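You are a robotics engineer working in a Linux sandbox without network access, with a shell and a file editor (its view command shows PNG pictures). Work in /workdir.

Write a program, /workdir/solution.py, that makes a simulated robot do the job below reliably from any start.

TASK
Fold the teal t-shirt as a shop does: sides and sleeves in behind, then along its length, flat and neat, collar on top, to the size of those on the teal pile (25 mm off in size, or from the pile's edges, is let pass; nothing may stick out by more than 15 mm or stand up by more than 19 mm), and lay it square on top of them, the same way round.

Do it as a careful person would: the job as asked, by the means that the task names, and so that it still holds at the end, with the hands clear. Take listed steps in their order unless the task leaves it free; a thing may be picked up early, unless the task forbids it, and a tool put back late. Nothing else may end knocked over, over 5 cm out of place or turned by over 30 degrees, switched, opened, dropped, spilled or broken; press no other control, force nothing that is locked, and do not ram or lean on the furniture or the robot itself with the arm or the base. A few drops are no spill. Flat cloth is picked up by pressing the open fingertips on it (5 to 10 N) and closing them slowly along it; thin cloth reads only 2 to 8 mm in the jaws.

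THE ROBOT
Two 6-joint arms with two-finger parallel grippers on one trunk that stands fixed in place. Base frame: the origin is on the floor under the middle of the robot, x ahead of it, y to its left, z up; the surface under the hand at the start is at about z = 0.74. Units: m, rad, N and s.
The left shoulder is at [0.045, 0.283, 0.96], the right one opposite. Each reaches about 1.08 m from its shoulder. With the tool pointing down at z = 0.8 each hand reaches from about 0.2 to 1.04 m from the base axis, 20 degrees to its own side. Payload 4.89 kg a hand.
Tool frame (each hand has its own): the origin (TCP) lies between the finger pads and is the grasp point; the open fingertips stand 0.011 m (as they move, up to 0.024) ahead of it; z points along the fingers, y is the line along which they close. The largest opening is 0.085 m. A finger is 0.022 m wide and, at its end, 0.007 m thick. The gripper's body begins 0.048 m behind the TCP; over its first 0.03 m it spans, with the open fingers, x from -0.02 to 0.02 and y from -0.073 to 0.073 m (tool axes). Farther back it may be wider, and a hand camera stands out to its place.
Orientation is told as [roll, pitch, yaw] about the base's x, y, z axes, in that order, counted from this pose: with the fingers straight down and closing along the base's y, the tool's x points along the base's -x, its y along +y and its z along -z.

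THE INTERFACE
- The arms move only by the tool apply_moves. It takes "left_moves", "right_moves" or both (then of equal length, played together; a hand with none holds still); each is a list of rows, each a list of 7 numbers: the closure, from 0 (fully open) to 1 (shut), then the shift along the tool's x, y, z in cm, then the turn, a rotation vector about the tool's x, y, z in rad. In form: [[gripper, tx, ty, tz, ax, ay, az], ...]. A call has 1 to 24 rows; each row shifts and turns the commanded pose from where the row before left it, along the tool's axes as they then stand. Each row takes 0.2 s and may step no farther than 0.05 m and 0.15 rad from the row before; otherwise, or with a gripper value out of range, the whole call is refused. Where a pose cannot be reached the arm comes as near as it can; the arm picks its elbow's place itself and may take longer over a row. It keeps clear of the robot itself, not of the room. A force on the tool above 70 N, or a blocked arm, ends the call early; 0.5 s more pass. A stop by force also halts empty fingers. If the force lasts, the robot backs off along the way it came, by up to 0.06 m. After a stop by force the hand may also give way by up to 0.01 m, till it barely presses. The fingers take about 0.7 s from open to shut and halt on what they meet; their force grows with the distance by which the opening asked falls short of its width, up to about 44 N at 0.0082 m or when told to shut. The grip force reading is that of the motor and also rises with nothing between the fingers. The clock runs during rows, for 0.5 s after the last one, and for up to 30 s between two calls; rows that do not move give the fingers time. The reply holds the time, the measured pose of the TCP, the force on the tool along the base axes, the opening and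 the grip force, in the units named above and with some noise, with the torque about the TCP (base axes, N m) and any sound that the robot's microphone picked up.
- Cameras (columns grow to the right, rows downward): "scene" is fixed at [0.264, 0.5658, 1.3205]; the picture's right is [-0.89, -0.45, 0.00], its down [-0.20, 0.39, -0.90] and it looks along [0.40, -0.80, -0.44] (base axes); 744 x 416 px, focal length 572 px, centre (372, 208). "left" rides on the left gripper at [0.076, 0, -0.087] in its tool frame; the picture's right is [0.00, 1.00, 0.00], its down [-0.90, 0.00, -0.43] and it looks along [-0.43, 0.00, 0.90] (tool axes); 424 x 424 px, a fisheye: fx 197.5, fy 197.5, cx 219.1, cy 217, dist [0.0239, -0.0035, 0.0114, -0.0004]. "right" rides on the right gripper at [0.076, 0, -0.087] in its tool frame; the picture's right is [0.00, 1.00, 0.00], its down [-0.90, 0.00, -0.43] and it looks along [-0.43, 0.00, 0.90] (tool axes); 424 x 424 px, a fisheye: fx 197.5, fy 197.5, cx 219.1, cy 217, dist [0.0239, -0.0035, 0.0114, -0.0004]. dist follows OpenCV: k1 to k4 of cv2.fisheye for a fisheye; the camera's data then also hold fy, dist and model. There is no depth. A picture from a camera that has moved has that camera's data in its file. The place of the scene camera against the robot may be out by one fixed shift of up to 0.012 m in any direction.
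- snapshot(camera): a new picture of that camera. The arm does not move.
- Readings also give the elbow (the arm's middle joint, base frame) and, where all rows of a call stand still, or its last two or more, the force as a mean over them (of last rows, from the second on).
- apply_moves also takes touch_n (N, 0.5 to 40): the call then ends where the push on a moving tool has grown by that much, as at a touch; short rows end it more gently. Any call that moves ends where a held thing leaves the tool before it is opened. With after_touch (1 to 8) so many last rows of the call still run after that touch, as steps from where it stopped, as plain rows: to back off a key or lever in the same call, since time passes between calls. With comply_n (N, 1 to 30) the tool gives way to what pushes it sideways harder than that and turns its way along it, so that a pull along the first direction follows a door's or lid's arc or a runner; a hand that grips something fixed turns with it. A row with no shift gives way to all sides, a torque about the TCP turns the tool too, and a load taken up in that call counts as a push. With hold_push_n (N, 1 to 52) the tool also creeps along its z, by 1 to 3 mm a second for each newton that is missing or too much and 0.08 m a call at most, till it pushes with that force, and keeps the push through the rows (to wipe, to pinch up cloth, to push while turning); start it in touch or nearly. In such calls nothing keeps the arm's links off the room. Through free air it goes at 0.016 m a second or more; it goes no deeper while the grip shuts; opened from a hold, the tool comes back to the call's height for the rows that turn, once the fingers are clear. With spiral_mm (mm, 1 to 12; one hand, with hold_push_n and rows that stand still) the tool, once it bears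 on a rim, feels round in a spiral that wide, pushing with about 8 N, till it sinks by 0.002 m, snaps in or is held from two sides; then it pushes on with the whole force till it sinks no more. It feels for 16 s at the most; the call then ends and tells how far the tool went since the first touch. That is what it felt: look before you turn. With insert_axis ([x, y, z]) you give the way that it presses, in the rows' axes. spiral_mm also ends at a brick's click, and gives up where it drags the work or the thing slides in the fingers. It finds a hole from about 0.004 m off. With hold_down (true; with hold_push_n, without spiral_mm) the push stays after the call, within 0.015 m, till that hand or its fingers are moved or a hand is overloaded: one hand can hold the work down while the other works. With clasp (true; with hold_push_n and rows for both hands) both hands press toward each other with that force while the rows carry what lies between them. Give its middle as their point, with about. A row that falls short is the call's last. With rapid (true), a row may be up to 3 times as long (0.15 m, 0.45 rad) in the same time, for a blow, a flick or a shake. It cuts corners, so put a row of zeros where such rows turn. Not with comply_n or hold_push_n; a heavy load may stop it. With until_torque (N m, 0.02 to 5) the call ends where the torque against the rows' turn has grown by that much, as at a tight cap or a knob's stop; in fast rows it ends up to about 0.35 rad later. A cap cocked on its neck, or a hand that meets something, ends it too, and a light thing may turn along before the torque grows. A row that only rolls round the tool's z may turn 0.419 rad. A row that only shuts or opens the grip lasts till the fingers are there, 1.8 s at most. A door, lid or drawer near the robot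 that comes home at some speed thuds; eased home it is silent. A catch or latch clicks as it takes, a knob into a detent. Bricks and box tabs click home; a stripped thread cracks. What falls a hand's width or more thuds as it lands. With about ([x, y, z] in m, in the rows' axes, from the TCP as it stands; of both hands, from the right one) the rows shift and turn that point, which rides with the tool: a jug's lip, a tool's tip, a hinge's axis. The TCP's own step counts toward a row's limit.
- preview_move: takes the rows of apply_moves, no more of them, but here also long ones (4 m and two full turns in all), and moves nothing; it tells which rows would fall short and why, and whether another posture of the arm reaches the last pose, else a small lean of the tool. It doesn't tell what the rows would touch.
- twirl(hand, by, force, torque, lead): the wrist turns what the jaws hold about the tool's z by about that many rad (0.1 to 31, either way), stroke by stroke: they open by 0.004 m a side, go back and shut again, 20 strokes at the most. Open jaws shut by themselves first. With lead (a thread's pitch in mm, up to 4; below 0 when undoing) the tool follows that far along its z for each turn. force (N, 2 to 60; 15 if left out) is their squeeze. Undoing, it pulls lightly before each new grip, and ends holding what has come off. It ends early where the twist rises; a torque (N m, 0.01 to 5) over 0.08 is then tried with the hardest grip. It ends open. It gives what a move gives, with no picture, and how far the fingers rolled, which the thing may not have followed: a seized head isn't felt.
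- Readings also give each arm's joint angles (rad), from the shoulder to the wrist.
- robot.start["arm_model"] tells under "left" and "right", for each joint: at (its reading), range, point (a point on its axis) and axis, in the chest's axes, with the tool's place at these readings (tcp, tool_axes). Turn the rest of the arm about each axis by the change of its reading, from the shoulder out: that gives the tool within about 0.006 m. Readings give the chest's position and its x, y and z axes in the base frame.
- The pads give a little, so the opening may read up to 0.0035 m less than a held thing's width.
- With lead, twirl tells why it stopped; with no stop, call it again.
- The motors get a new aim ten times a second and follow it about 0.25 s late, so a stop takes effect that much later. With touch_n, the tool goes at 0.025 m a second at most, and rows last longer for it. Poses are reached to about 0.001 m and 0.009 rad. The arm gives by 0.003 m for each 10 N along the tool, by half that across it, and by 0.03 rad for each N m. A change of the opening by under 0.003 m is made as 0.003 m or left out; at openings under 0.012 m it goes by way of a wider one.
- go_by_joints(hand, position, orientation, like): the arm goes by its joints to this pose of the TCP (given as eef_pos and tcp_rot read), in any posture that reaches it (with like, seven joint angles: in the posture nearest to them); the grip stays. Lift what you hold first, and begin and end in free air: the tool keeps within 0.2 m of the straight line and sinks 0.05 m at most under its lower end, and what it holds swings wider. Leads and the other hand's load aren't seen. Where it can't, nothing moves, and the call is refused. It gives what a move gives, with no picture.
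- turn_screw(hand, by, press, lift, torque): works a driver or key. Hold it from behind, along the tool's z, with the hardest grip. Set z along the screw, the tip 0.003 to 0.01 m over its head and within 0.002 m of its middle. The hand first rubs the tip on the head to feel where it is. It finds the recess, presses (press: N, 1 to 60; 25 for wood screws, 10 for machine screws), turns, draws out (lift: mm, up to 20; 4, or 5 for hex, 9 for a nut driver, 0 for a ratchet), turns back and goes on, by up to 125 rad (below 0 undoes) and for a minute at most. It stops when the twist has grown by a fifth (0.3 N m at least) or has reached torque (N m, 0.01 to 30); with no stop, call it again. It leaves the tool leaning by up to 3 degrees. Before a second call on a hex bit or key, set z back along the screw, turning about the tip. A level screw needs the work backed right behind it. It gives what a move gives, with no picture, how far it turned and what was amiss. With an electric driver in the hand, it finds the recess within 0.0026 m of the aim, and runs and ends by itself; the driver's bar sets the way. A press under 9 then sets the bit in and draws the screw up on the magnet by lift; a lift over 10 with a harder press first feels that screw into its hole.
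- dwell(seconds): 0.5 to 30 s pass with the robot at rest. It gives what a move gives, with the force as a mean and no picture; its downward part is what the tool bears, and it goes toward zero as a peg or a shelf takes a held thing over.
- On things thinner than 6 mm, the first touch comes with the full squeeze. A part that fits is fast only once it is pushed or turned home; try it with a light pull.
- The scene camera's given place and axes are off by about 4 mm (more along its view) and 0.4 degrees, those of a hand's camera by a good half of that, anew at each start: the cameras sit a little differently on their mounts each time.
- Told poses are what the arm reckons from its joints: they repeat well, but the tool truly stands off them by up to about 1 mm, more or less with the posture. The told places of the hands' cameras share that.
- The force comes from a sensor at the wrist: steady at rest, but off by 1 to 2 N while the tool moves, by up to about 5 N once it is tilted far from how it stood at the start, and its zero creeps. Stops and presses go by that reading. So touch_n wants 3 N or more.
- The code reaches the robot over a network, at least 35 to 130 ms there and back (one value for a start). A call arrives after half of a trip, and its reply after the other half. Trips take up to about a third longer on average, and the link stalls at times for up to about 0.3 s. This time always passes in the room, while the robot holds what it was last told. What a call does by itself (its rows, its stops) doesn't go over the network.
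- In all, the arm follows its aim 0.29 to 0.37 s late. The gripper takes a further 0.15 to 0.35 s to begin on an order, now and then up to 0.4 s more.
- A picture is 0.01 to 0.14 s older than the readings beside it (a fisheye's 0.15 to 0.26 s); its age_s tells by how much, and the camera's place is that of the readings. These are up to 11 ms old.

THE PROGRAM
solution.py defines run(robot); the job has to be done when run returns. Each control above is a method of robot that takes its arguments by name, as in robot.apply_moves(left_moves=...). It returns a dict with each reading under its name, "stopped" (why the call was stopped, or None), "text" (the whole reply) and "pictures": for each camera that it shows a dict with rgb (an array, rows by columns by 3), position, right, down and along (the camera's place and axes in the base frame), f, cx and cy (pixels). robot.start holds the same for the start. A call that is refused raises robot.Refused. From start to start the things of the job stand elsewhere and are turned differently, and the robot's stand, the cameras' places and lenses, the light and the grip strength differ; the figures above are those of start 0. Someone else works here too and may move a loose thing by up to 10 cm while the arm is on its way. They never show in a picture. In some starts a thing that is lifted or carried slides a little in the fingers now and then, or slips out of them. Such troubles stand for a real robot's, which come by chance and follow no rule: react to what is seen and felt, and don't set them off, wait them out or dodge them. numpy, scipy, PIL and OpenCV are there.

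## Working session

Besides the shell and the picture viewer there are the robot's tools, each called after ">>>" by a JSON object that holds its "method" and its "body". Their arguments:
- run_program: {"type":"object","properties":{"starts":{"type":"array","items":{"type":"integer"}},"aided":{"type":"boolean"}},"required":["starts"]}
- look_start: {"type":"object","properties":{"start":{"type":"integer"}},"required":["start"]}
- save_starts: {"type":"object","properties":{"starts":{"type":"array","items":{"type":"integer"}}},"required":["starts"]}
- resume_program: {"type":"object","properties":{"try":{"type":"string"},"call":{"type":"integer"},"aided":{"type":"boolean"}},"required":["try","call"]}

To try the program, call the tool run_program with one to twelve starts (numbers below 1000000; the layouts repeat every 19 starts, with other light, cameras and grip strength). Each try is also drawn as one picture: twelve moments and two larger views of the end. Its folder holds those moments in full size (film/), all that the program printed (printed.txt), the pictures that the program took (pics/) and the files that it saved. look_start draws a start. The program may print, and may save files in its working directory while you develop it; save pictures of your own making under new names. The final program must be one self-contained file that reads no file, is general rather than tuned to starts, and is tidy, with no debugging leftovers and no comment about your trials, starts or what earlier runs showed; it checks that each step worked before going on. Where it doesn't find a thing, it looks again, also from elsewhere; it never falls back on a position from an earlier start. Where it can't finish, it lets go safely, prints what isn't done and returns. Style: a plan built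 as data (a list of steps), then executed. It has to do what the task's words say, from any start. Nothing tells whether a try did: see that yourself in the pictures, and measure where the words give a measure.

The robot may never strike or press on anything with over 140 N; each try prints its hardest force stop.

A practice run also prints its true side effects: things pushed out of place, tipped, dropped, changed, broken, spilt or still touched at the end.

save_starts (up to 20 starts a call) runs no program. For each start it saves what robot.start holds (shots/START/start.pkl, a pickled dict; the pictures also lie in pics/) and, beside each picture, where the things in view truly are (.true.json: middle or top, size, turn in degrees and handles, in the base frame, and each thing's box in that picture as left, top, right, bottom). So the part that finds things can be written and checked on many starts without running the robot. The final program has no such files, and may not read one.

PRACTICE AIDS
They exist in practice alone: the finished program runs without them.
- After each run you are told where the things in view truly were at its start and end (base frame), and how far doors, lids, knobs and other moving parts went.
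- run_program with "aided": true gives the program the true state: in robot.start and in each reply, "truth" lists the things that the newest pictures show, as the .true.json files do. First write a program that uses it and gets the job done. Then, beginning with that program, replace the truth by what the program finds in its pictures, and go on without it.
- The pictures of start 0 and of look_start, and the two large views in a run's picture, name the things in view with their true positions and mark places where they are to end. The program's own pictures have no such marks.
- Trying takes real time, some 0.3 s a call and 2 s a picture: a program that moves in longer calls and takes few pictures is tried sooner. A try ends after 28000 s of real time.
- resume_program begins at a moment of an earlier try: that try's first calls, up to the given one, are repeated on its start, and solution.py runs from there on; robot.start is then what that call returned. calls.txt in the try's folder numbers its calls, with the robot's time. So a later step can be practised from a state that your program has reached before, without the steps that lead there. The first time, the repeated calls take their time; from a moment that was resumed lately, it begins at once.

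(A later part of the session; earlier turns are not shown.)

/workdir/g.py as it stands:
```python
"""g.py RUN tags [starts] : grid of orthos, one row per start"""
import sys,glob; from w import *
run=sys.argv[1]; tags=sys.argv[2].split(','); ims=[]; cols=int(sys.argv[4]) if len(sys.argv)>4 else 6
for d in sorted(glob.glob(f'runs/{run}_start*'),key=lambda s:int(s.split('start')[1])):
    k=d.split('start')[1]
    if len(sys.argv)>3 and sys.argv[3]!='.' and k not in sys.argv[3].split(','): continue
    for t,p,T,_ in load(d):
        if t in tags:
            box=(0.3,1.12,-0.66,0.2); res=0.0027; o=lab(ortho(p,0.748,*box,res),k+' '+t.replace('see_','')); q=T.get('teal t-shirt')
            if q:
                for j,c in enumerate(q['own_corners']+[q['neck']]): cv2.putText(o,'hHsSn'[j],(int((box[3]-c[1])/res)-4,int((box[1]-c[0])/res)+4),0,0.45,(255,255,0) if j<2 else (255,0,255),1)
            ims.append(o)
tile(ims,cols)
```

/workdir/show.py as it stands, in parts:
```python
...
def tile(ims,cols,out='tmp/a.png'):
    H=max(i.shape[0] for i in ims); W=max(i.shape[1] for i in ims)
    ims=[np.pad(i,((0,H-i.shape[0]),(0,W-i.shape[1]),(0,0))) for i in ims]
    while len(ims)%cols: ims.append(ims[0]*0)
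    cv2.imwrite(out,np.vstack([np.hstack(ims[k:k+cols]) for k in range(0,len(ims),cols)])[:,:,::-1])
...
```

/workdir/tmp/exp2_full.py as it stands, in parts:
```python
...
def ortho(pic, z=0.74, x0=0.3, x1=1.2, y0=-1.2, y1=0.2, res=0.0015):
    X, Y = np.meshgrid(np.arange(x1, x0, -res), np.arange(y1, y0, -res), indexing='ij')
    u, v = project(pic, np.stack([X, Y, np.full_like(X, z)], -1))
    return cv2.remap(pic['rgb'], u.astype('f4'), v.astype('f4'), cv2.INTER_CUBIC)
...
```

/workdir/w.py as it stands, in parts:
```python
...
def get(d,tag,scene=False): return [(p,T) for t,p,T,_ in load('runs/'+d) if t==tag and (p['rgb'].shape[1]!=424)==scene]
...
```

>>> {"method": "run_program", "body": {"starts": [13,14,16,17,18,6], "aided": true}}

```text
start 13: the program ran to its end; ended at 354 s after 177 calls; force stops 0; side effects: none; picture: runs/030_start13/film.png
truly, at the start (base frame, m): teal t-shirt middle [0.588, -0.032, 0.788], its own corners (two of the hem, then the upper outer ends) [[0.581, -0.126, 0.748], [0.571, -0.018, 0.746], [0.704, -0.131, 0.756], [0.518, -0.091, 0.745]], the middle of its top edge [0.638, 0.073, 0.748], 12% lying open; laundry basket middle [0.612, -0.027, 0.782], turned -99.0 degrees
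truly, at the end (base frame, m): teal t-shirt middle [0.633, -0.728, 0.794], its own corners (two of the hem, then the upper outer ends) [[0.759, -0.7, 0.788], [0.741, -0.79, 0.785], [0.729, -0.747, 0.79], [0.733, -0.763, 0.798]], the middle of its top edge [0.829, -0.753, 0.783], 30% lying open
truly, parts that move: label roll turns from 0 (shut) to 360 (open) degrees: 0 at the start, 0 to 0 on the way, 0 at the end
Could not put the basket back: the basket is not where it should be.

start 14: the program ran to its end; ended at 318 s after 156 calls; force stops 0; side effects: none; picture: runs/030_start14/film.png
truly, at the start (base frame, m): teal t-shirt middle [0.579, -0.039, 0.788], its own corners (two of the hem, then the upper outer ends) [[0.592, -0.133, 0.748], [0.56, -0.029, 0.746], [0.713, -0.112, 0.756], [0.523, -0.112, 0.745]], the middle of its top edge [0.607, 0.073, 0.748], 12% lying open; laundry basket middle [0.602, -0.03, 0.782], turned -87.0 degrees
truly, at the end (base frame, m): teal t-shirt middle [0.631, -0.824, 0.795], its own corners (two of the hem, then the upper outer ends) [[0.762, -0.734, 0.79], [0.761, -0.87, 0.794], [0.73, -0.828, 0.788], [0.722, -0.788, 0.802]], the middle of its top edge [0.816, -0.795, 0.785], 30% lying open
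truly, parts that move: label roll turns from 0 (shut) to 360 (open) degrees: 0 at the start, 0 to 0 on the way, 0 at the end

start 16: the program ran to its end; ended at 336 s after 160 calls; force stops 0; side effects: none; picture: runs/030_start16/film.png
truly, at the start (base frame, m): teal t-shirt middle [0.596, -0.017, 0.788], its own corners (two of the hem, then the upper outer ends) [[0.609, -0.11, 0.748], [0.577, -0.007, 0.746], [0.73, -0.09, 0.756], [0.54, -0.089, 0.745]], the middle of its top edge [0.624, 0.096, 0.748], 12% lying open; laundry basket middle [0.619, -0.007, 0.782], turned -87.0 degrees
truly, at the end (base frame, m): teal t-shirt middle [0.627, -0.79, 0.794], its own corners (two of the hem, then the upper outer ends) [[0.757, -0.729, 0.788], [0.772, -0.847, 0.794], [0.726, -0.795, 0.791], [0.714, -0.764, 0.794]], the middle of its top edge [0.813, -0.767, 0.785], 30% lying open
truly, parts that move: label printer button slides from 0 (shut) to 4 (open) mm: -0 at the start, -0 to -0 on the way, -0 at the end; label roll turns from 0 (shut) to 360 (open) degrees: 0 at the start, 0 to 0 on the way, 0 at the end

start 17: the program ran to its end; ended at 321 s after 164 calls; force stops 0; side effects: none; picture: runs/030_start17/film.png
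truly, at the start (base frame, m): teal t-shirt middle [0.601, -0.022, 0.788], its own corners (two of the hem, then the upper outer ends) [[0.599, -0.116, 0.748], [0.583, -0.009, 0.746], [0.722, -0.115, 0.756], [0.534, -0.084, 0.745]], the middle of its top edge [0.645, 0.085, 0.748], 12% lying open; laundry basket middle [0.624, -0.016, 0.782], turned -96.0 degrees
truly, at the end (base frame, m): teal t-shirt middle [0.634, -0.759, 0.794], its own corners (two of the hem, then the upper outer ends) [[0.761, -0.685, 0.787], [0.777, -0.808, 0.789], [0.73, -0.744, 0.788], [0.732, -0.757, 0.799]], the middle of its top edge [0.821, -0.72, 0.785], 30% lying open
truly, parts that move: label roll turns from 0 (shut) to 360 (open) degrees: 0 at the start, 0 to 0 on the way, 0 at the end

start 18: the program ran to its end; ended at 459 s after 218 calls; force stops 0; side effects: uniform basket was pushed out of place; pile tray was pushed out of place; picture: runs/030_start18/film.png
truly, at the start (base frame, m): teal t-shirt middle [0.565, -0.022, 0.788], its own corners (two of the hem, then the upper outer ends) [[0.572, -0.117, 0.748], [0.547, -0.011, 0.746], [0.694, -0.105, 0.756], [0.504, -0.09, 0.745]], the middle of its top edge [0.601, 0.088, 0.748], 12% lying open; laundry basket middle [0.588, -0.015, 0.782], turned -91.0 degrees
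truly, at the end (base frame, m): teal t-shirt middle [0.506, -0.289, 0.749], its own corners (two of the hem, then the upper outer ends) [[0.427, 0.126, 0.748], [0.678, -0.137, 0.744], [0.431, -0.483, 0.776], [0.709, -0.235, 0.751]], the middle of its top edge [0.547, -0.544, 0.742], 46% lying open
truly, parts that move: label roll turns from 0 (shut) to 360 (open) degrees: 0 at the start, 0 to 0 on the way, 0 at the end
Could not make sure that it lies neat and square on the pile: forced.
Could not find the sleeves: no sleeve lies free.
Could not find the sleeves: no sleeve lies free.
Could not find the sleeves: no sleeve lies free.
Could not find the sleeves: no sleeve lies free.
Not done: find the sleeves; spread the shirt by its sleeves; find the hem; lay the shirt flat; make sure that it lies flat and face up; fold the first side and sleeve in behind; make sure of the first side; fold the second side and sleeve in behind; make sure of the width; bring the pile near; fold the shirt along its length onto the pile; make sure that it lies neat and square on the pile; put the tray back; put the basket back; take the hands clear

start 6: the program ran to its end; ended at 563 s after 271 calls; force stops 0; side effects: pile tray was pushed out of place; uniform basket was pushed out of place; picture: runs/030_start6/film.png
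truly, at the start (base frame, m): teal t-shirt middle [0.599, -0.021, 0.788], its own corners (two of the hem, then the upper outer ends) [[0.615, -0.115, 0.748], [0.579, -0.012, 0.746], [0.736, -0.09, 0.756], [0.545, -0.096, 0.745]], the middle of its top edge [0.622, 0.092, 0.748], 12% lying open; laundry basket middle [0.621, -0.011, 0.782], turned -85.0 degrees
truly, at the end (base frame, m): teal t-shirt middle [0.875, -0.201, 0.748], its own corners (two of the hem, then the upper outer ends) [[0.806, -0.548, 0.755], [0.867, -0.539, 0.743], [0.816, -0.008, 0.741], [0.91, -0.04, 0.747]], the middle of its top edge [0.88, 0.107, 0.742], 51% lying open; folded teal t-shirt middle [0.505, -0.054, 0.773], turned -90.0 degrees; folded teal t-shirt middle [0.514, -0.058, 0.753], turned -91.0 degrees; uniform tray middle [0.5, -0.063, 0.745], turned -90.0 degrees
truly, parts that move: label roll turns from 0 (shut) to 360 (open) degrees: 0 at the start, 0 to 0 on the way, 0 at the end
Could not make sure that it lies neat and square on the pile: forced.
Could not find the sleeves: no sleeve lies free.
Could not find the sleeves: no sleeve lies free.
Could not make sure that it lies flat and face up: the shirt does not lie face up.
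aborted
```

```bash
cd /workdir; python3 t6.py 030 | cut -c1-36,59-82; python3 s2.py 030 home,pat0,pat1,pat2 13,14,16,17 8; grep -h "peaks\|variant" runs/030_start1[3467]/log.txt | cut -c1-250
```

```text
030_start13        see_result top 41 | 0.87 c0.58 22 36 36 |
030_start13        st_home    top 41 | 0.86 c0.52 21 34 34 |
030_start13        st_pat0    top 33 | 0.89 c0.59 18 27 28 |
030_start13        st_pat1    top 32 | 0.90 c0.62 18 27 28 |
030_start13        st_pat2    top 30 | 0.91 c0.62 18 27 30 |
030_start14        see_result top 41 | 0.84 c0.47 27 37 39 |
030_start14        st_home    top 40 | 0.83 c0.46 28 39 40 |
030_start14        st_pat0    top 40 | 0.84 c0.47 28 39 40 |
030_start14        st_pat1    top 36 | 0.87 c0.47 24 37 39 |
030_start14        st_pat2    top 36 | 0.86 c0.47 24 36 37 |
030_start16        see_result top 43 | 0.88 c0.60 24 39 40 |
030_start16        st_home    top 42 | 0.85 c0.48 22 39 40 |
030_start16        st_pat0    top 39 | 0.91 c0.61 21 34 36 |
030_start16        st_pat1    top 31 | 0.91 c0.62 19 28 30 |
030_start16        st_pat2    top 32 | 0.92 c0.60 18 27 28 |
030_start17        see_result top 38 | 0.84 c0.54 24 34 36 |
030_start17        st_home    top 37 | 0.86 c0.51 19 31 33 |
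030_start17        st_pat0    top 38 | 0.85 c0.53 22 31 34 |
030_start17        st_pat1    top 36 | 0.89 c0.54 16 22 24 |
030_start17        st_pat2    top 36 | 0.88 c0.54 18 25 28 |
030_start18        see_result top 37 | 0.84 c0.49 27 36 36 |
030_start6         see_result top 45 | 0.83 c0.46 19 36 37 |
[0] variant 13 0.011 0.04 PEP
[2796]   peaks [[-0.014, -0.026], [0.024, 0.046], [0.023, 0.02], [-0.022, 0.068], [-0.152, 0.109], [0.044, 0.072], [0.062, 0.007], [-0.075, 0.052], [-0.027, 0.043], [-0.087, -0.111]]
[3263]   peaks [[-0.014, -0.018], [0.039, 0.019], [0.041, -0.006], [0.034, 0.051], [0.056, -0.035], [-0.037, -0.106], [0.036, 0.08], [-0.134, 0.062], [-0.103, 0.105], [-0.06, -0.006]]
[0] variant 14 0.004 0.04 PEP
[2845]   peaks [[-0.016, -0.026], [0.065, -0.102], [-0.152, 0.108], [0.046, 0.013], [0.094, -0.128], [0.028, 0.038], [0.033, -0.03], [0.023, 0.063], [0.023, -0.056], [-0.014, 0.042]]
[3183]   peaks [[-0.021, -0.021], [0.039, 0.024], [0.041, 0.049], [0.059, -0.006], [0.069, -0.084], [0.002, 0.03], [0.063, -0.041], [0.051, 0.074], [0.07, -0.111], [-0.021, 0.058]]
[0] variant 16 0.004 0.03 EPP
[3048]   peaks [[0.026, 0.034], [-0.006, 0.036], [0.062, 0.028], [-0.039, 0.037], [0.054, -0.005], [0.068, -0.113], [0.009, 0.002], [-0.036, 0.062], [-0.004, 0.061], [-0.07, 0.04]]
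[3291]   peaks [[0.069, -0.117], [0.039, 0.022], [-0.024, -0.107], [-0.042, -0.062], [0.009, -0.12], [-0.043, -0.036], [-0.073, -0.062], [-0.022, -0.128], [-0.055, -0.114], [0.07, 0.032]]
[0] variant 17 0.008 0.03 PEP
[2650]   peaks [[0.045, 0.01], [0.052, -0.112], [0.014, 0.007], [0.048, 0.036], [0.021, -0.117], [0.084, -0.102], [-0.02, 0.032], [0.011, 0.04], [-0.019, 0.007], [0.08, 0.043]]
[3104]   peaks [[-0.022, -0.012], [0.075, -0.1]]
```

View /workdir/tmp/a.png

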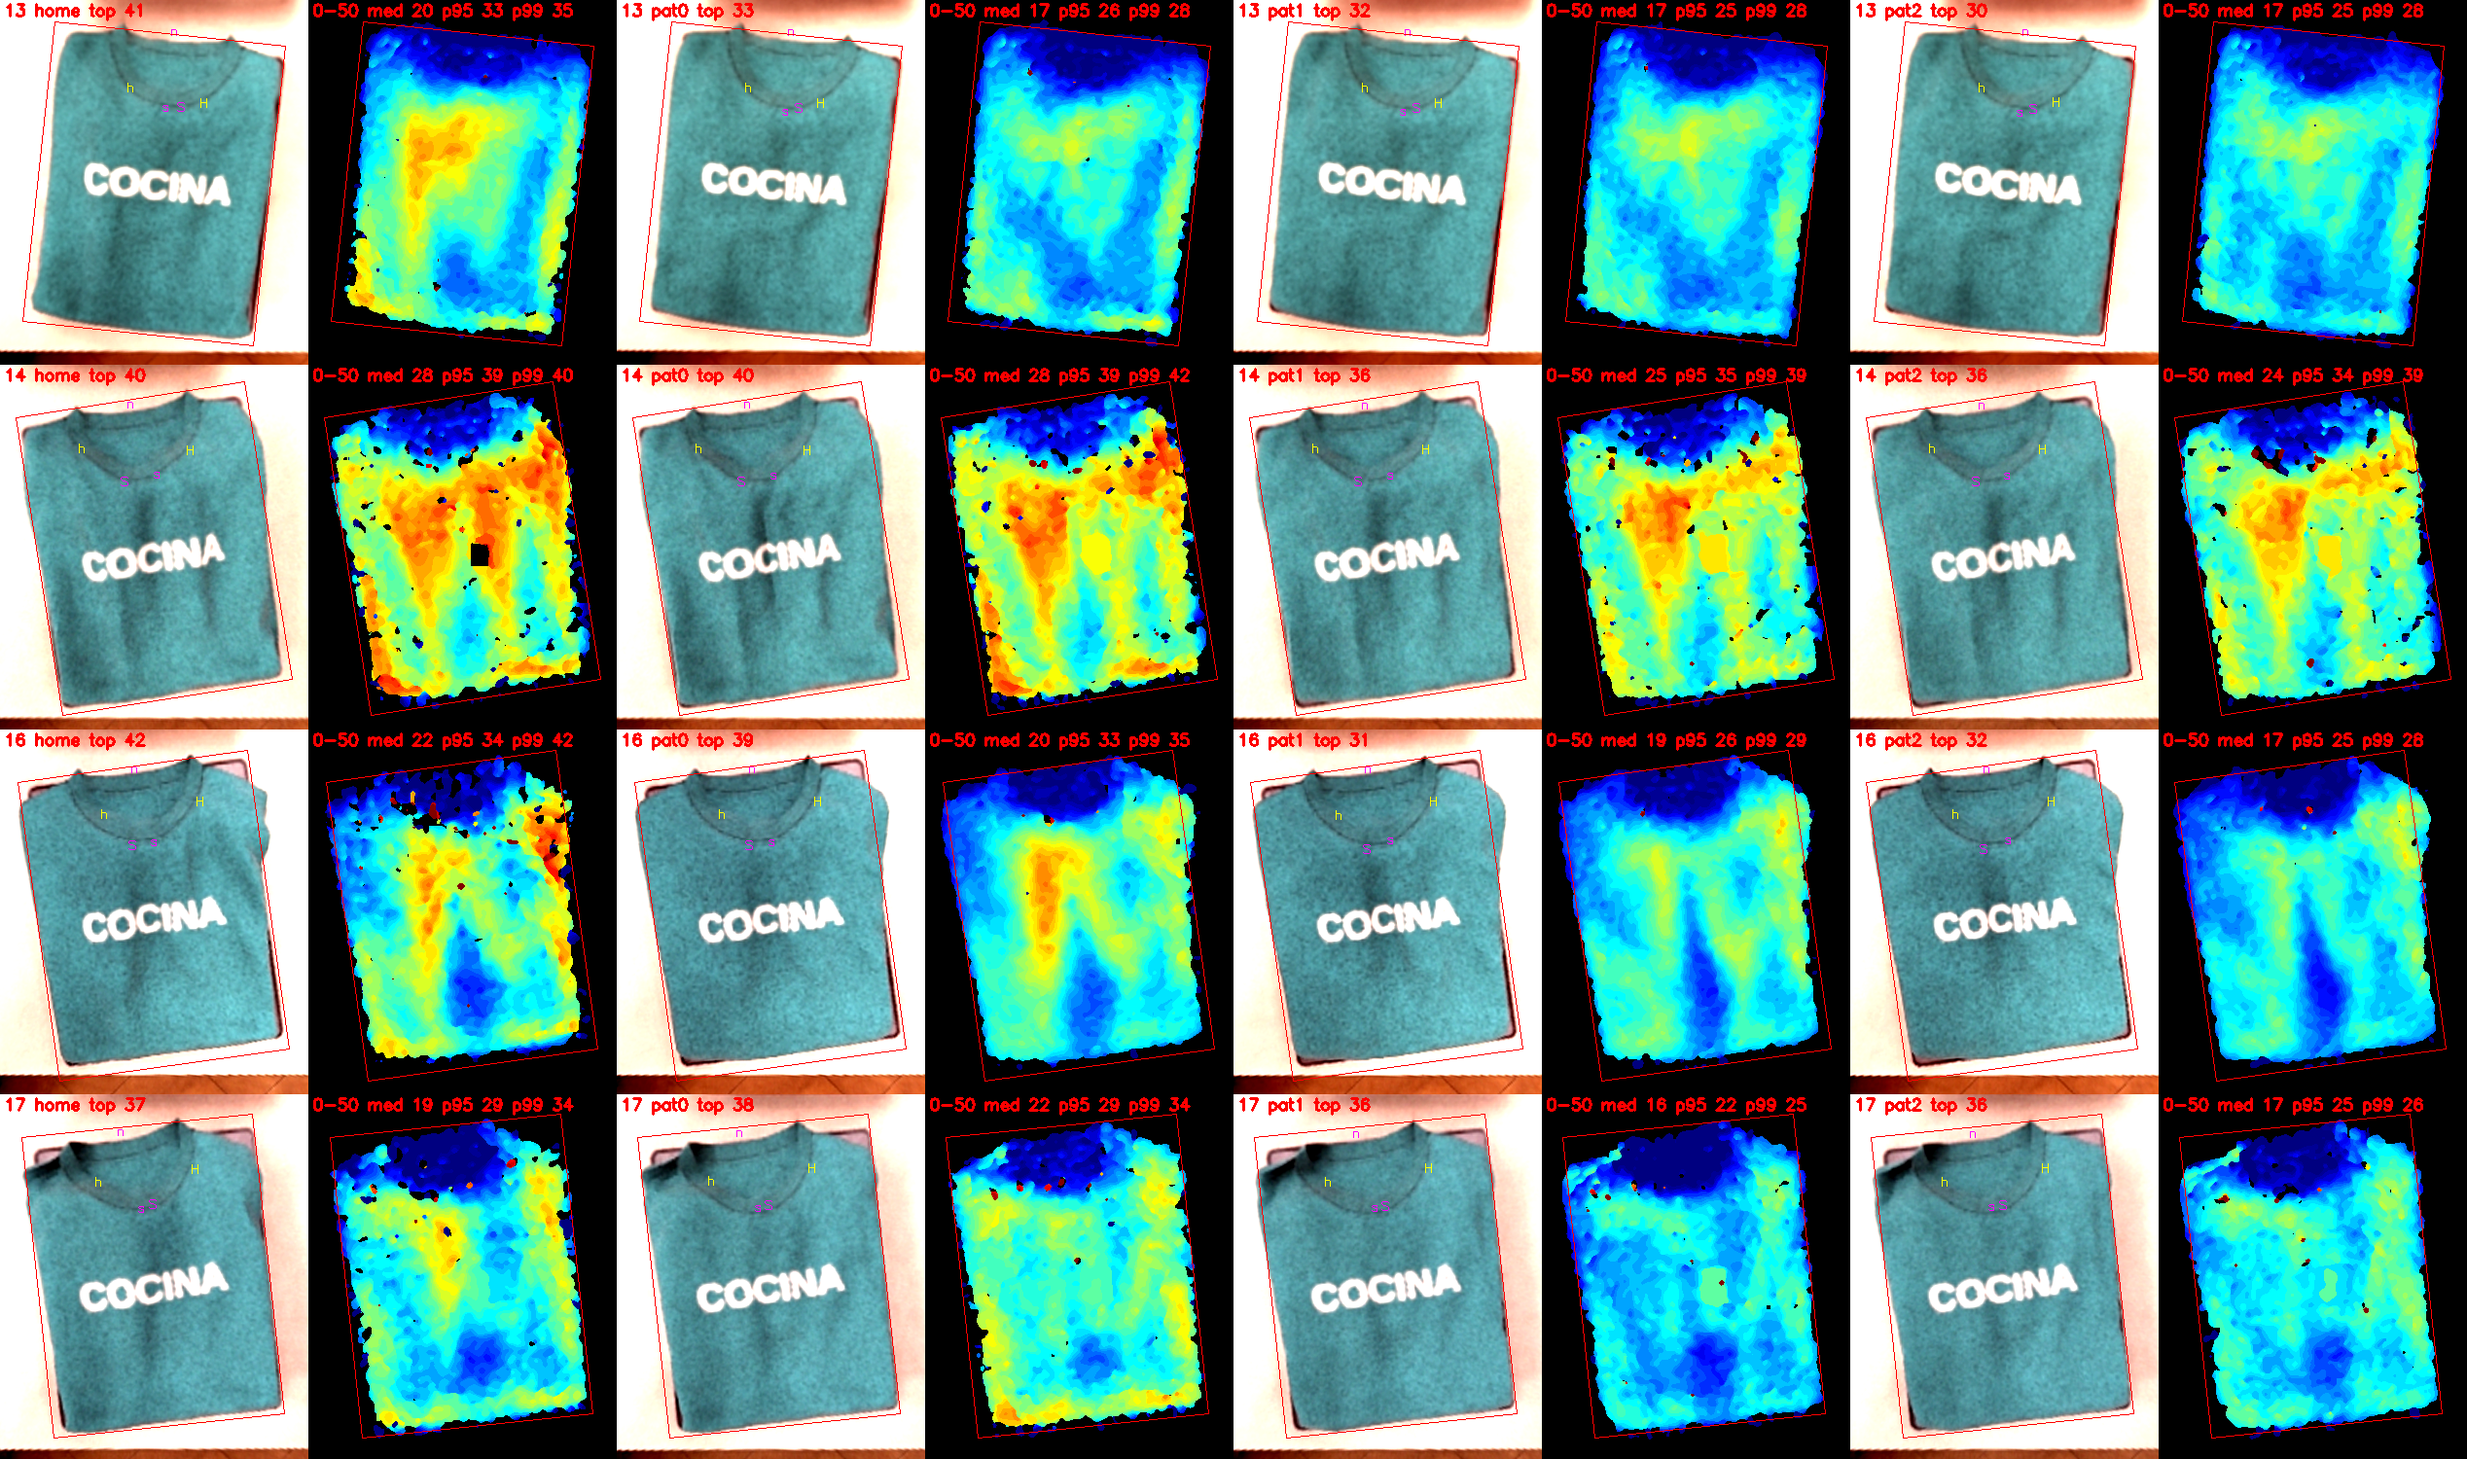

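```bash
cd /workdir; for k in 13 14 16 17; do echo == $k; sed -n '/st_home/,$p' runs/030_start$k/log.txt | grep -v "SNAP\|peaks\|1.08\]" | cut -c1-330; done
```

```text
== 13
[2796]   relief [0.021, 0.033, 0.034]
[2813] 251.4 dt 4.9 ('r', [0.635, -0.758, 0.794], [1.1, 0.4, 2.0], 0.04) 
[2972] 265.4 dt 14.0 ('r', [0.553, -0.834, 0.845], [0.1, 0.6, -0.6], 0.04) 
[2988]   relief [0.018, 0.025, 0.027]
[3004] 274.9 dt 4.7 ('r', [0.516, -0.593, 0.794], [0.3, 1.4, 2.3], 0.0404) 
[3166] 288.2 dt 13.3 ('r', [0.487, -0.841, 0.845], [0.6, 0.5, -0.1], 0.0404) 
[3186] 290.7 dt 2.5 ('r', [0.497, -0.616, 0.794], [0.6, 1.0, 2.8], 0.0404) 
[3250] 295.2 dt 4.5 ('r', [0.474, -0.814, 0.845], [0.8, 0.2, -0.2], 0.0404) 
[3263]   relief [0.016, 0.025, 0.027]
[3282] 304.4 dt 4.7 ('r', [0.636, -0.751, 0.79], [-1.1, 0.8, 6.9], 0.04) 
[3522] 317.9 dt 13.5 ('r', [0.592, -0.734, 0.845], [0.6, 0.5, -0.7], 0.0396) 
[3536]   relief [0.018, 0.024, 0.027]
[3536] STEP return_basket 322.8
[3540] 326.9 dt 4.1 ('l', [0.5, 0.4, 1.09], [-0.4, 0.3, -0.6], 0.0853) ('r', [0.906, -0.733, 0.99], [-0.1, -0.6, 0.2], 0.0853) 
[3543] 328.7 dt 1.8 ('r', [0.906, -0.735, 0.833], [0.0, 0.5, 0.0], 0.0452) 
[3546] 330.3 dt 1.6 ('r', [0.906, -0.735, 0.81], [0.5, 1.0, 0.0], 0.0452) 
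[3549] 332.2 dt 1.9 ('r', [0.906, -0.735, 0.788], [0.3, 0.2, -0.4], 0.004) 
[3555] 335.3 dt 3.1 ('r', [0.54, -0.126, 0.786], [0.4, 1.1, -0.2], 0.004) 
[3557] 337.2 dt 1.9 ('r', [0.54, -0.126, 0.9], [0.5, 0.4, -0.1], 0.0448) 
[3559] 338.5 dt 1.3 ('l', [0.5, 0.4, 1.09], [-0.5, -0.3, -0.5], 0.0853) ('r', [0.54, -0.126, 0.99], [0.8, 0.5, -0.4], 0.0848) 
[3560] SETBACK the basket is not where it should be
[3560]   seen pile [0.652, -0.734, -0.114] basket [0.656, -0.04, -0.166] truth [('laundr', [0.664, -0.038, 0.782], -99.0)]
[3562] 340.2 dt 1.7 ('l', [0.5, 0.4, 1.09], [-0.6, 0.1, -1.2], 0.0452) 
[3563] 341.9 dt 1.7 ('r', [0.541, -0.127, 0.99], [0.7, 0.9, -1.0], 0.0448) 
[3563] STEP return_basket 341.9
[3565] 343.2 dt 1.3 ('l', [0.5, 0.4, 1.09], [-0.6, 0.1, -0.6], 0.0853) ('r', [0.589, -0.138, 0.99], [0.0, 0.3, -0.8], 0.0848) 
[3567] 344.4 dt 1.2 ('r', [0.593, -0.14, 0.833], [0.7, 0.9, -0.1], 0.0448) 
[3569] 346.0 dt 1.6 ('r', [0.593, -0.14, 0.81], [0.5, 0.1, 0.0], 0.0448) 
[3571] 347.9 dt 1.9 ('r', [0.593, -0.14, 0.788], [0.6, 0.3, -0.2], 0.004) 
[3574] 349.2 dt 1.3 ('r', [0.54, -0.126, 0.786], [2.1, -0.7, 3.0], 0.004) 
[3577] 350.9 dt 1.7 ('r', [0.54, -0.126, 0.9], [0.3, 0.6, -0.2], 0.0448) 
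[3579] 352.1 dt 1.2 ('l', [0.5, 0.4, 1.09], [-0.2, 0.2, -0.2], 0.0853) ('r', [0.54, -0.126, 0.99], [1.1, 0.7, -0.3], 0.0848) 
[3580]   seen pile [0.652, -0.734, -0.114] basket [0.606, -0.028, -0.146] truth [('laundr', [0.612, -0.028, 0.782], -99.0)]
[3580] STEP clear_hands 352.1
[3582] 353.7 dt 1.6 ('l', [0.5, 0.4, 1.09], [-0.3, 0.3, -0.4], 0.0853) ('r', [0.62, -0.45, 1.2], [0.6, 0.8, -0.6], 0.0848) 
== 14
[2845]   relief [0.028, 0.037, 0.039]
[2874] 249.3 dt 5.5 ('r', [0.636, -0.849, 0.787], [-0.4, 0.5, 11.7], 0.0408) 
[2889] 250.6 dt 1.3 ('r', [0.728, -0.913, 0.827], [0.0, 0.0, -0.3], 0.0405) NOT ARRIVED ['stopped in row 3 (right hand): the held thing left the tool; the commanded pose is now the measured one']
[2904]   relief [0.027, 0.037, 0.039]
[2920] 260.1 dt 4.4 ('r', [0.48, -0.72, 0.787], [-0.1, 0.3, 7.3], 0.0405) 
[3088] 274.7 dt 14.6 ('r', [0.517, -0.967, 0.845], [0.1, -0.4, -0.3], 0.0399) 
[3106] 277.2 dt 2.5 ('r', [0.468, -0.747, 0.787], [-1.4, 0.6, 10.0], 0.0405) 
[3168] 281.9 dt 4.7 ('r', [0.498, -0.945, 0.845], [-0.1, -0.3, 0.3], 0.0399) 
[3183]   relief [0.025, 0.034, 0.037]
[3209] 293.1 dt 4.7 ('r', [0.631, -0.845, 0.783], [-2.1, 1.9, 16.4], 0.0411) 
[3227] 294.4 dt 1.3 ('r', [0.684, -0.792, 0.829], [-0.2, -0.3, 0.0], 0.0405) NOT ARRIVED ['stopped in row 3 (right hand): the held thing left the tool; the commanded pose is now the measured one']
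[3240]   relief [0.024, 0.034, 0.036]
[3240] STEP return_basket 300.2
[3245] 304.2 dt 4.0 ('l', [0.5, 0.4, 1.09], [0.2, -0.1, 0.1], 0.0852) ('r', [0.911, -0.731, 0.99], [-0.4, 0.1, -0.6], 0.0852) 
[3249] 306.2 dt 2.0 ('r', [0.912, -0.729, 0.833], [-0.2, 0.0, -0.3], 0.0453) 
[3251] 307.8 dt 1.6 ('r', [0.912, -0.729, 0.81], [-0.4, 0.4, -0.3], 0.0453) 
[3254] 309.8 dt 2.0 ('r', [0.912, -0.729, 0.788], [0.1, 0.1, -0.1], 0.0039) 
[3261] 312.7 dt 2.9 ('r', [0.555, -0.138, 0.786], [-0.8, -1.0, 0.2], 0.0039) 
[3264] 314.7 dt 2.0 ('r', [0.555, -0.138, 0.9], [-0.3, 0.5, -0.8], 0.0447) 
[3266] 316.0 dt 1.3 ('l', [0.5, 0.4, 1.09], [0.0, 0.2, 0.0], 0.0852) ('r', [0.555, -0.138, 0.99], [-0.3, 0.3, 0.1], 0.0849) 
[3267]   seen pile [0.649, -0.821, 0.152] basket [0.596, -0.025, 0.088] truth [('laundr', [0.6, -0.028, 0.782], -86.0)]
[3267] STEP clear_hands 316.0
[3270] 318.4 dt 2.4 ('l', [0.5, 0.4, 1.09], [-0.1, 0.3, 0.1], 0.0852) ('r', [0.62, -0.45, 1.2], [-0.2, 0.2, -0.1], 0.0849) 
== 16
[2774]   relief [0.022, 0.033, 0.039]
[2790] 243.5 dt 4.7 ('r', [0.481, -0.678, 0.787], [-1.5, -0.8, 8.4], 0.0304) 
[2964] 257.0 dt 13.5 ('r', [0.514, -0.926, 0.845], [0.2, 0.6, -0.5], 0.03) 
[2980] 259.5 dt 2.5 ('r', [0.469, -0.705, 0.787], [-0.5, 0.5, 8.5], 0.03) 
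[3033] 264.0 dt 4.5 ('r', [0.495, -0.903, 0.845], [0.5, -0.1, -0.2], 0.03) 
[3048]   relief [0.021, 0.031, 0.036]
[3070] 272.9 dt 4.5 ('r', [0.669, -0.744, 0.787], [-1.3, 2.2, 13.1], 0.0304) 
[3277] 286.1 dt 13.2 ('r', [0.573, -0.751, 0.845], [0.4, -0.3, -0.3], 0.0295) 
[3291]   relief [0.019, 0.027, 0.028]
[3314] 295.9 dt 5.1 ('r', [0.732, -0.889, 0.783], [-0.2, 2.1, 17.7], 0.0307) 
[3569] 312.3 dt 16.4 ('r', [0.714, -0.741, 0.845], [0.2, 0.4, -0.3], 0.0295) 
[3583]   relief [0.018, 0.024, 0.028]
[3583] STEP return_basket 317.8
[3587] 321.6 dt 3.8 ('l', [0.5, 0.4, 1.09], [-0.3, 0.1, 0.6], 0.0852) ('r', [0.911, -0.728, 0.99], [-0.1, 0.5, -0.1], 0.0852) 
[3590] 323.4 dt 1.8 ('r', [0.912, -0.729, 0.833], [0.5, 0.2, -0.1], 0.0451) 
[3593] 325.1 dt 1.7 ('r', [0.912, -0.729, 0.81], [0.2, -0.2, 0.4], 0.0451) 
[3596] 326.9 dt 1.8 ('r', [0.912, -0.729, 0.788], [0.7, -0.1, -0.2], 0.004) 
[3602] 329.9 dt 3.0 ('r', [0.573, -0.118, 0.786], [1.6, -1.6, 5.3], 0.004) 
[3605] 332.0 dt 2.1 ('r', [0.573, -0.118, 0.9], [0.0, 0.3, -0.8], 0.0449) 
[3607] 333.3 dt 1.3 ('l', [0.5, 0.4, 1.09], [-1.1, 0.1, 1.2], 0.0852) ('r', [0.573, -0.118, 0.99], [0.2, 0.3, -0.3], 0.0848) 
[3608]   seen pile [0.648, -0.782, 0.132] basket [0.61, -0.008, 0.068] truth [('laundr', [0.613, -0.008, 0.782], -86.0)]
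[3608] STEP clear_hands 333.3
[3611] 335.9 dt 2.6 ('l', [0.5, 0.4, 1.09], [-1.1, 0.1, 0.6], 0.0852) ('r', [0.62, -0.45, 1.2], [0.3, 1.0, -0.3], 0.0848) 
== 17
[2650]   relief [0.019, 0.03, 0.031]
[2670] 242.7 dt 4.9 ('r', [0.693, -0.742, 0.791], [-1.0, 1.7, 5.9], 0.0296) 
[2824] 256.2 dt 13.5 ('r', [0.723, -0.705, 0.845], [-0.8, 0.7, -0.6], 0.0296) 
[2841]   relief [0.022, 0.028, 0.031]
[2858] 265.5 dt 4.6 ('r', [0.483, -0.655, 0.791], [-0.5, 0.8, 2.9], 0.0304) 
[3019] 278.8 dt 13.3 ('r', [0.516, -0.902, 0.845], [-0.7, 0.4, -1.0], 0.0304) 
[3035] 281.3 dt 2.5 ('r', [0.47, -0.682, 0.791], [-0.3, 1.4, 4.3], 0.0304) 
[3093] 285.8 dt 4.5 ('r', [0.497, -0.88, 0.845], [-0.8, 0.2, -0.8], 0.0304) 
[3104]   relief [0.016, 0.021, 0.024]
[3125] 294.5 dt 4.4 ('r', [0.63, -0.773, 0.787], [-1.2, 0.1, 11.4], 0.0304) 
[3158] 297.7 dt 3.2 ('r', [0.738, -0.847, 0.845], [-0.6, 0.8, -0.8], 0.0296) 
[3171]   relief [0.018, 0.024, 0.025]
[3171] STEP return_basket 303.2
[3176] 307.2 dt 4.0 ('l', [0.5, 0.4, 1.09], [0.0, -0.1, 0.3], 0.0851) ('r', [0.906, -0.734, 0.99], [-0.1, 0.4, -0.9], 0.0851) 
[3180] 309.0 dt 1.8 ('r', [0.906, -0.735, 0.833], [-0.3, 0.5, 0.1], 0.0451) 
[3182] 310.6 dt 1.6 ('r', [0.906, -0.735, 0.81], [-0.3, 0.3, 0.3], 0.0451) 
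[3185] 312.3 dt 1.7 ('r', [0.906, -0.735, 0.788], [-1.4, 0.5, 0.0], 0.004) 
[3192] 315.2 dt 2.9 ('r', [0.558, -0.121, 0.786], [0.3, 0.3, 3.0], 0.004) 
[3197] 317.6 dt 2.4 ('r', [0.558, -0.121, 0.9], [-0.5, 0.5, -0.5], 0.0448) 
[3199] 318.9 dt 1.3 ('l', [0.5, 0.4, 1.09], [0.0, -0.3, 0.3], 0.0851) ('r', [0.558, -0.121, 0.99], [-1.3, 0.6, -0.4], 0.0848) 
[3200]   seen pile [0.65, -0.758, 0.134] basket [0.609, -0.021, -0.079] truth [('laundr', [0.616, -0.018, 0.782], -95.0)]
[3200] STEP clear_hands 318.9
[3203] 321.3 dt 2.4 ('l', [0.5, 0.4, 1.09], [0.1, 0.1, 0.4], 0.0851) ('r', [0.62, -0.45, 1.2], [-1.0, 0.5, -0.2], 0.0848) 
```

```bash
cd /workdir; python3 g.py 030 lift_shirt,take_tip,take_opposite_tip,see_sleeves,see_hem,see_flat 18,6 8; for k in 18 6; do echo == $k; grep "STEP\|SETBACK\|fit\|NOT" runs/030_start$k/log.txt | cut -c1-110 | sed -n '/forced/,$p' | tr '\n' ';' | sed 's/\[[0-9]*\] //g'; done
```

```text
== 18
== 6
```

View /workdir/tmp/a.png

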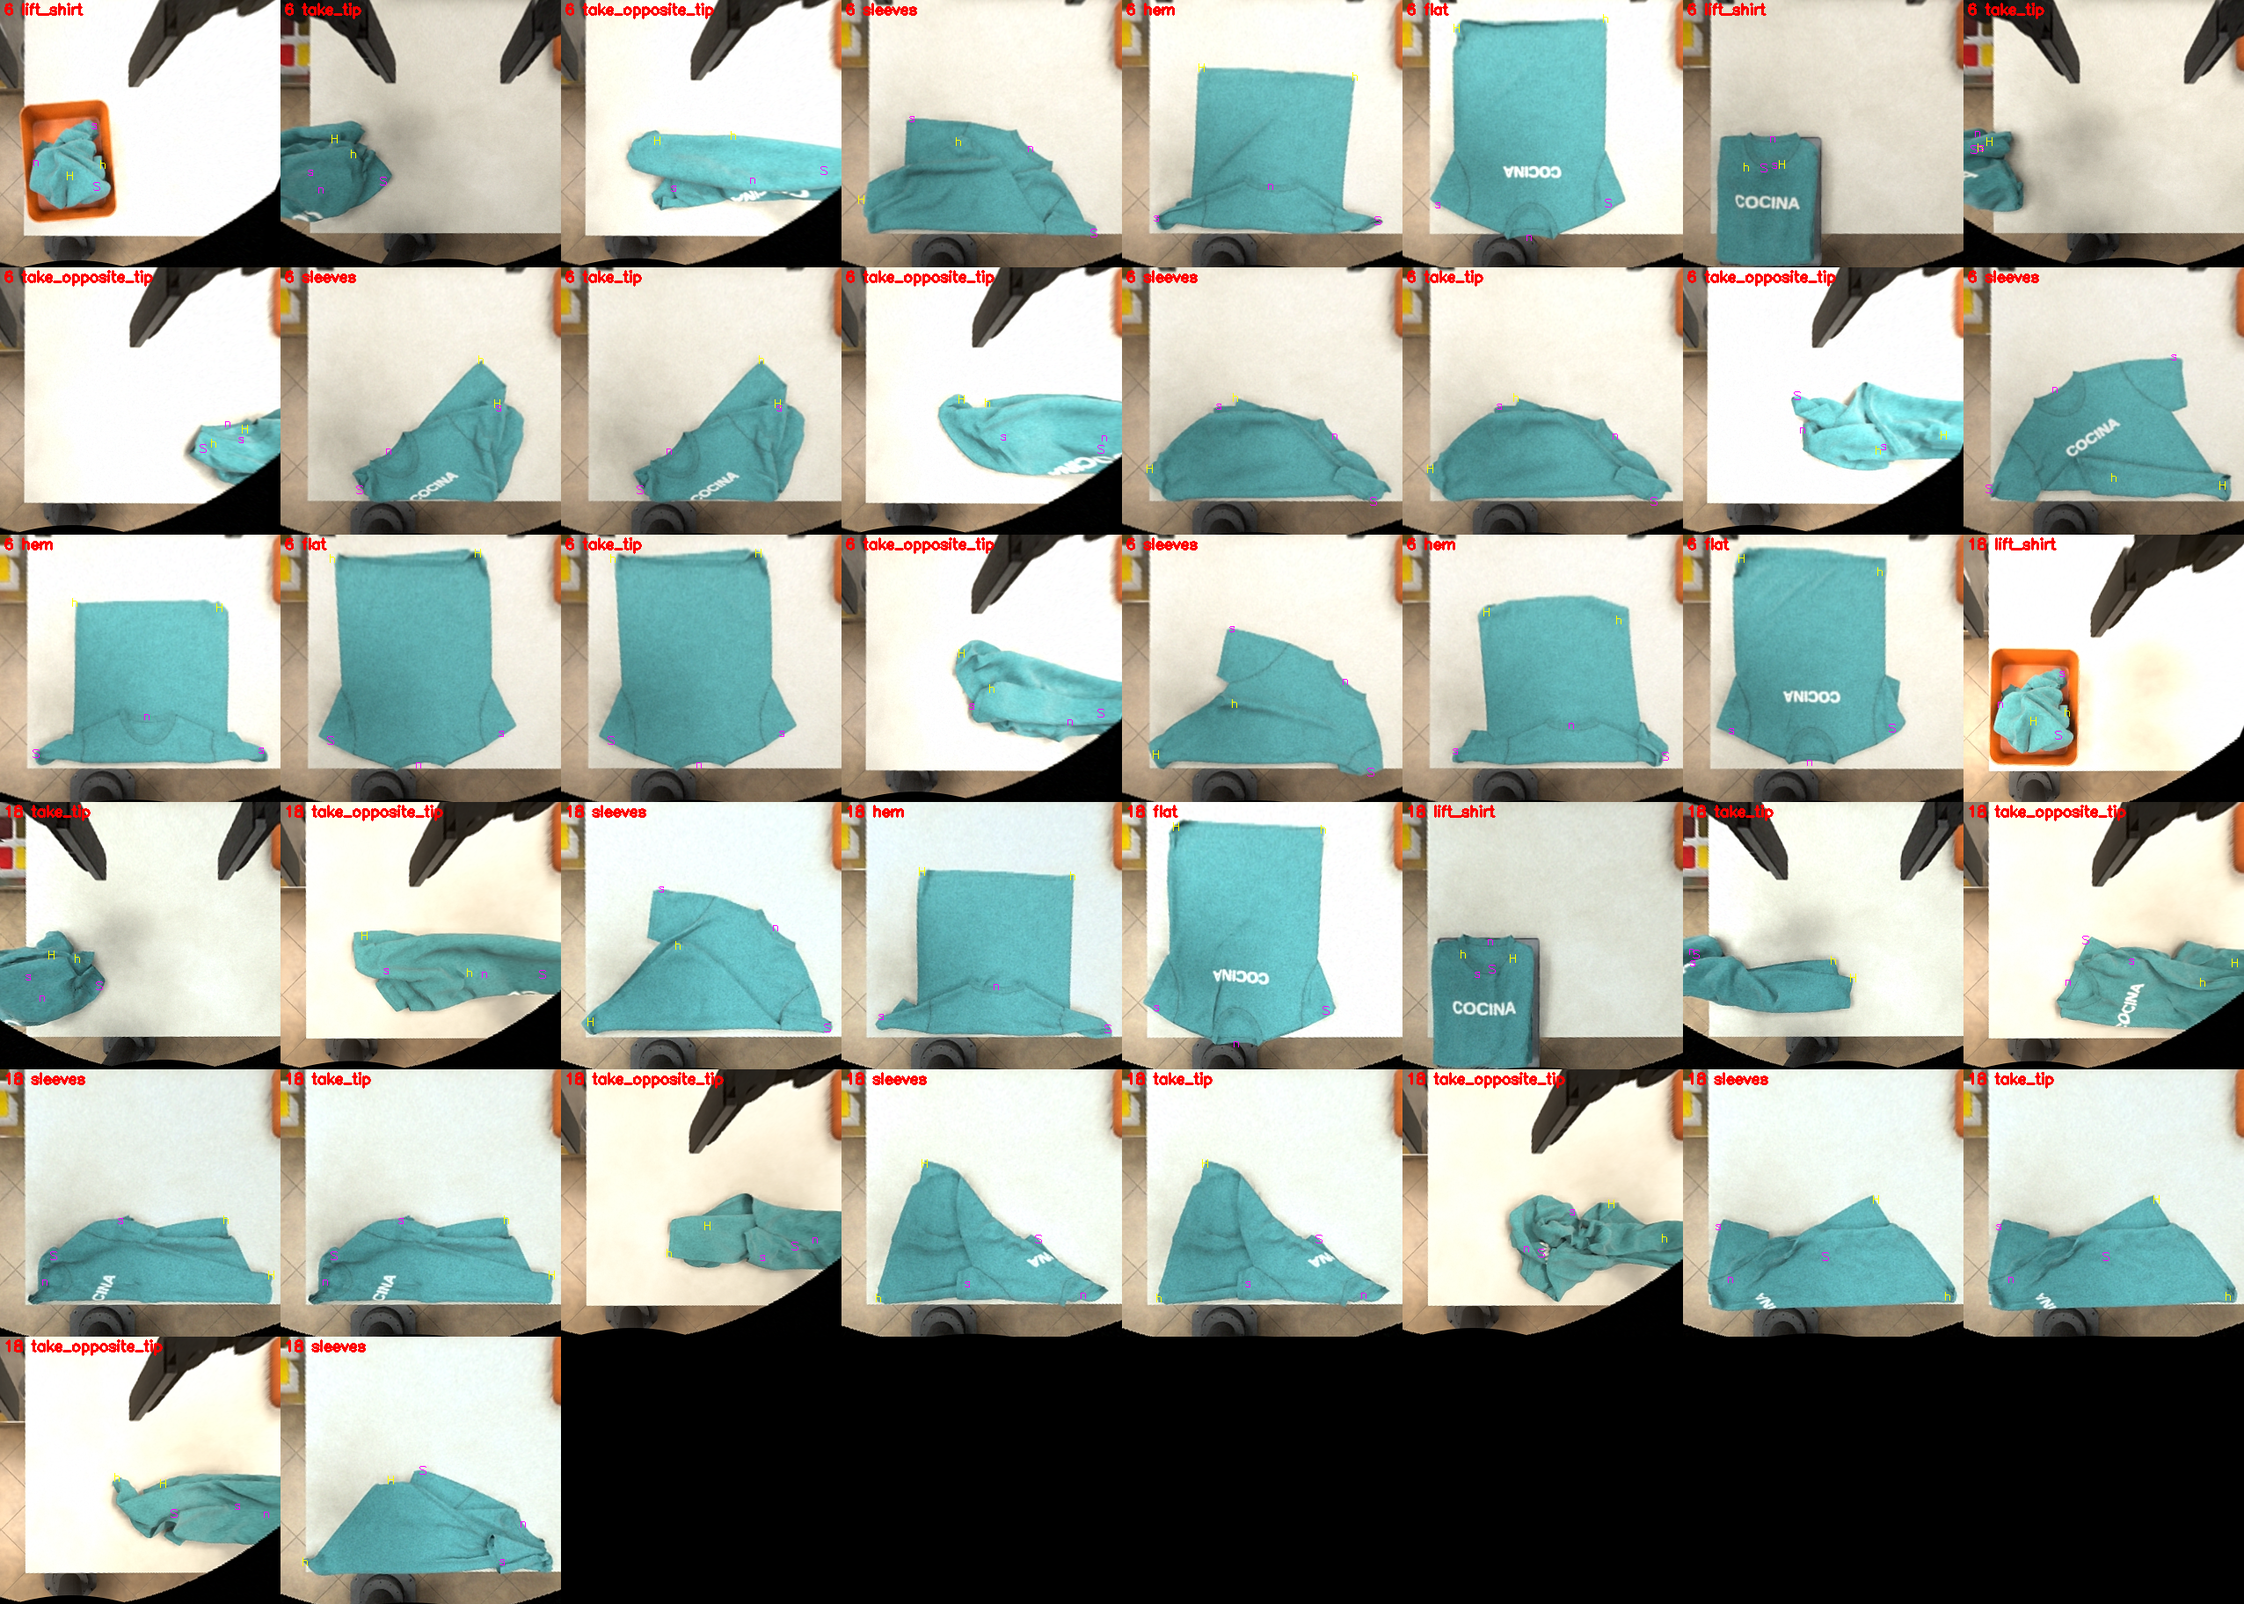

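```bash
cd /workdir; python3 - <<'E'
from w import *
ims=[]
for d,tags in (('030_start17',['see_strip','st_pat2']),('029_start34',['see_strip','st_pat'])):
    for tag in tags:
        S=get(d,tag)
        for p,T in S:
            q=T['teal t-shirt']; n=q['neck']
            z=0.75 if tag=='see_strip' else 0.8
            o=ortho(p,z,n[0]-0.16,n[0]+0.16,n[1]-0.2,n[1]+0.08,0.0007) if tag=='see_strip' else ortho(p,z,n[0]-0.2,n[0]+0.06,n[1]-0.08,n[1]+0.2,0.0007)
            ims.append(lab(cv2.resize(o,(400,400)),d+tag))
tile(ims,4)
E
ls runs/030_start17/film | tail -5
```

```text
07_162s.png
08_192s.png
09_232s.png
10_281s.png
11_321s.png
```

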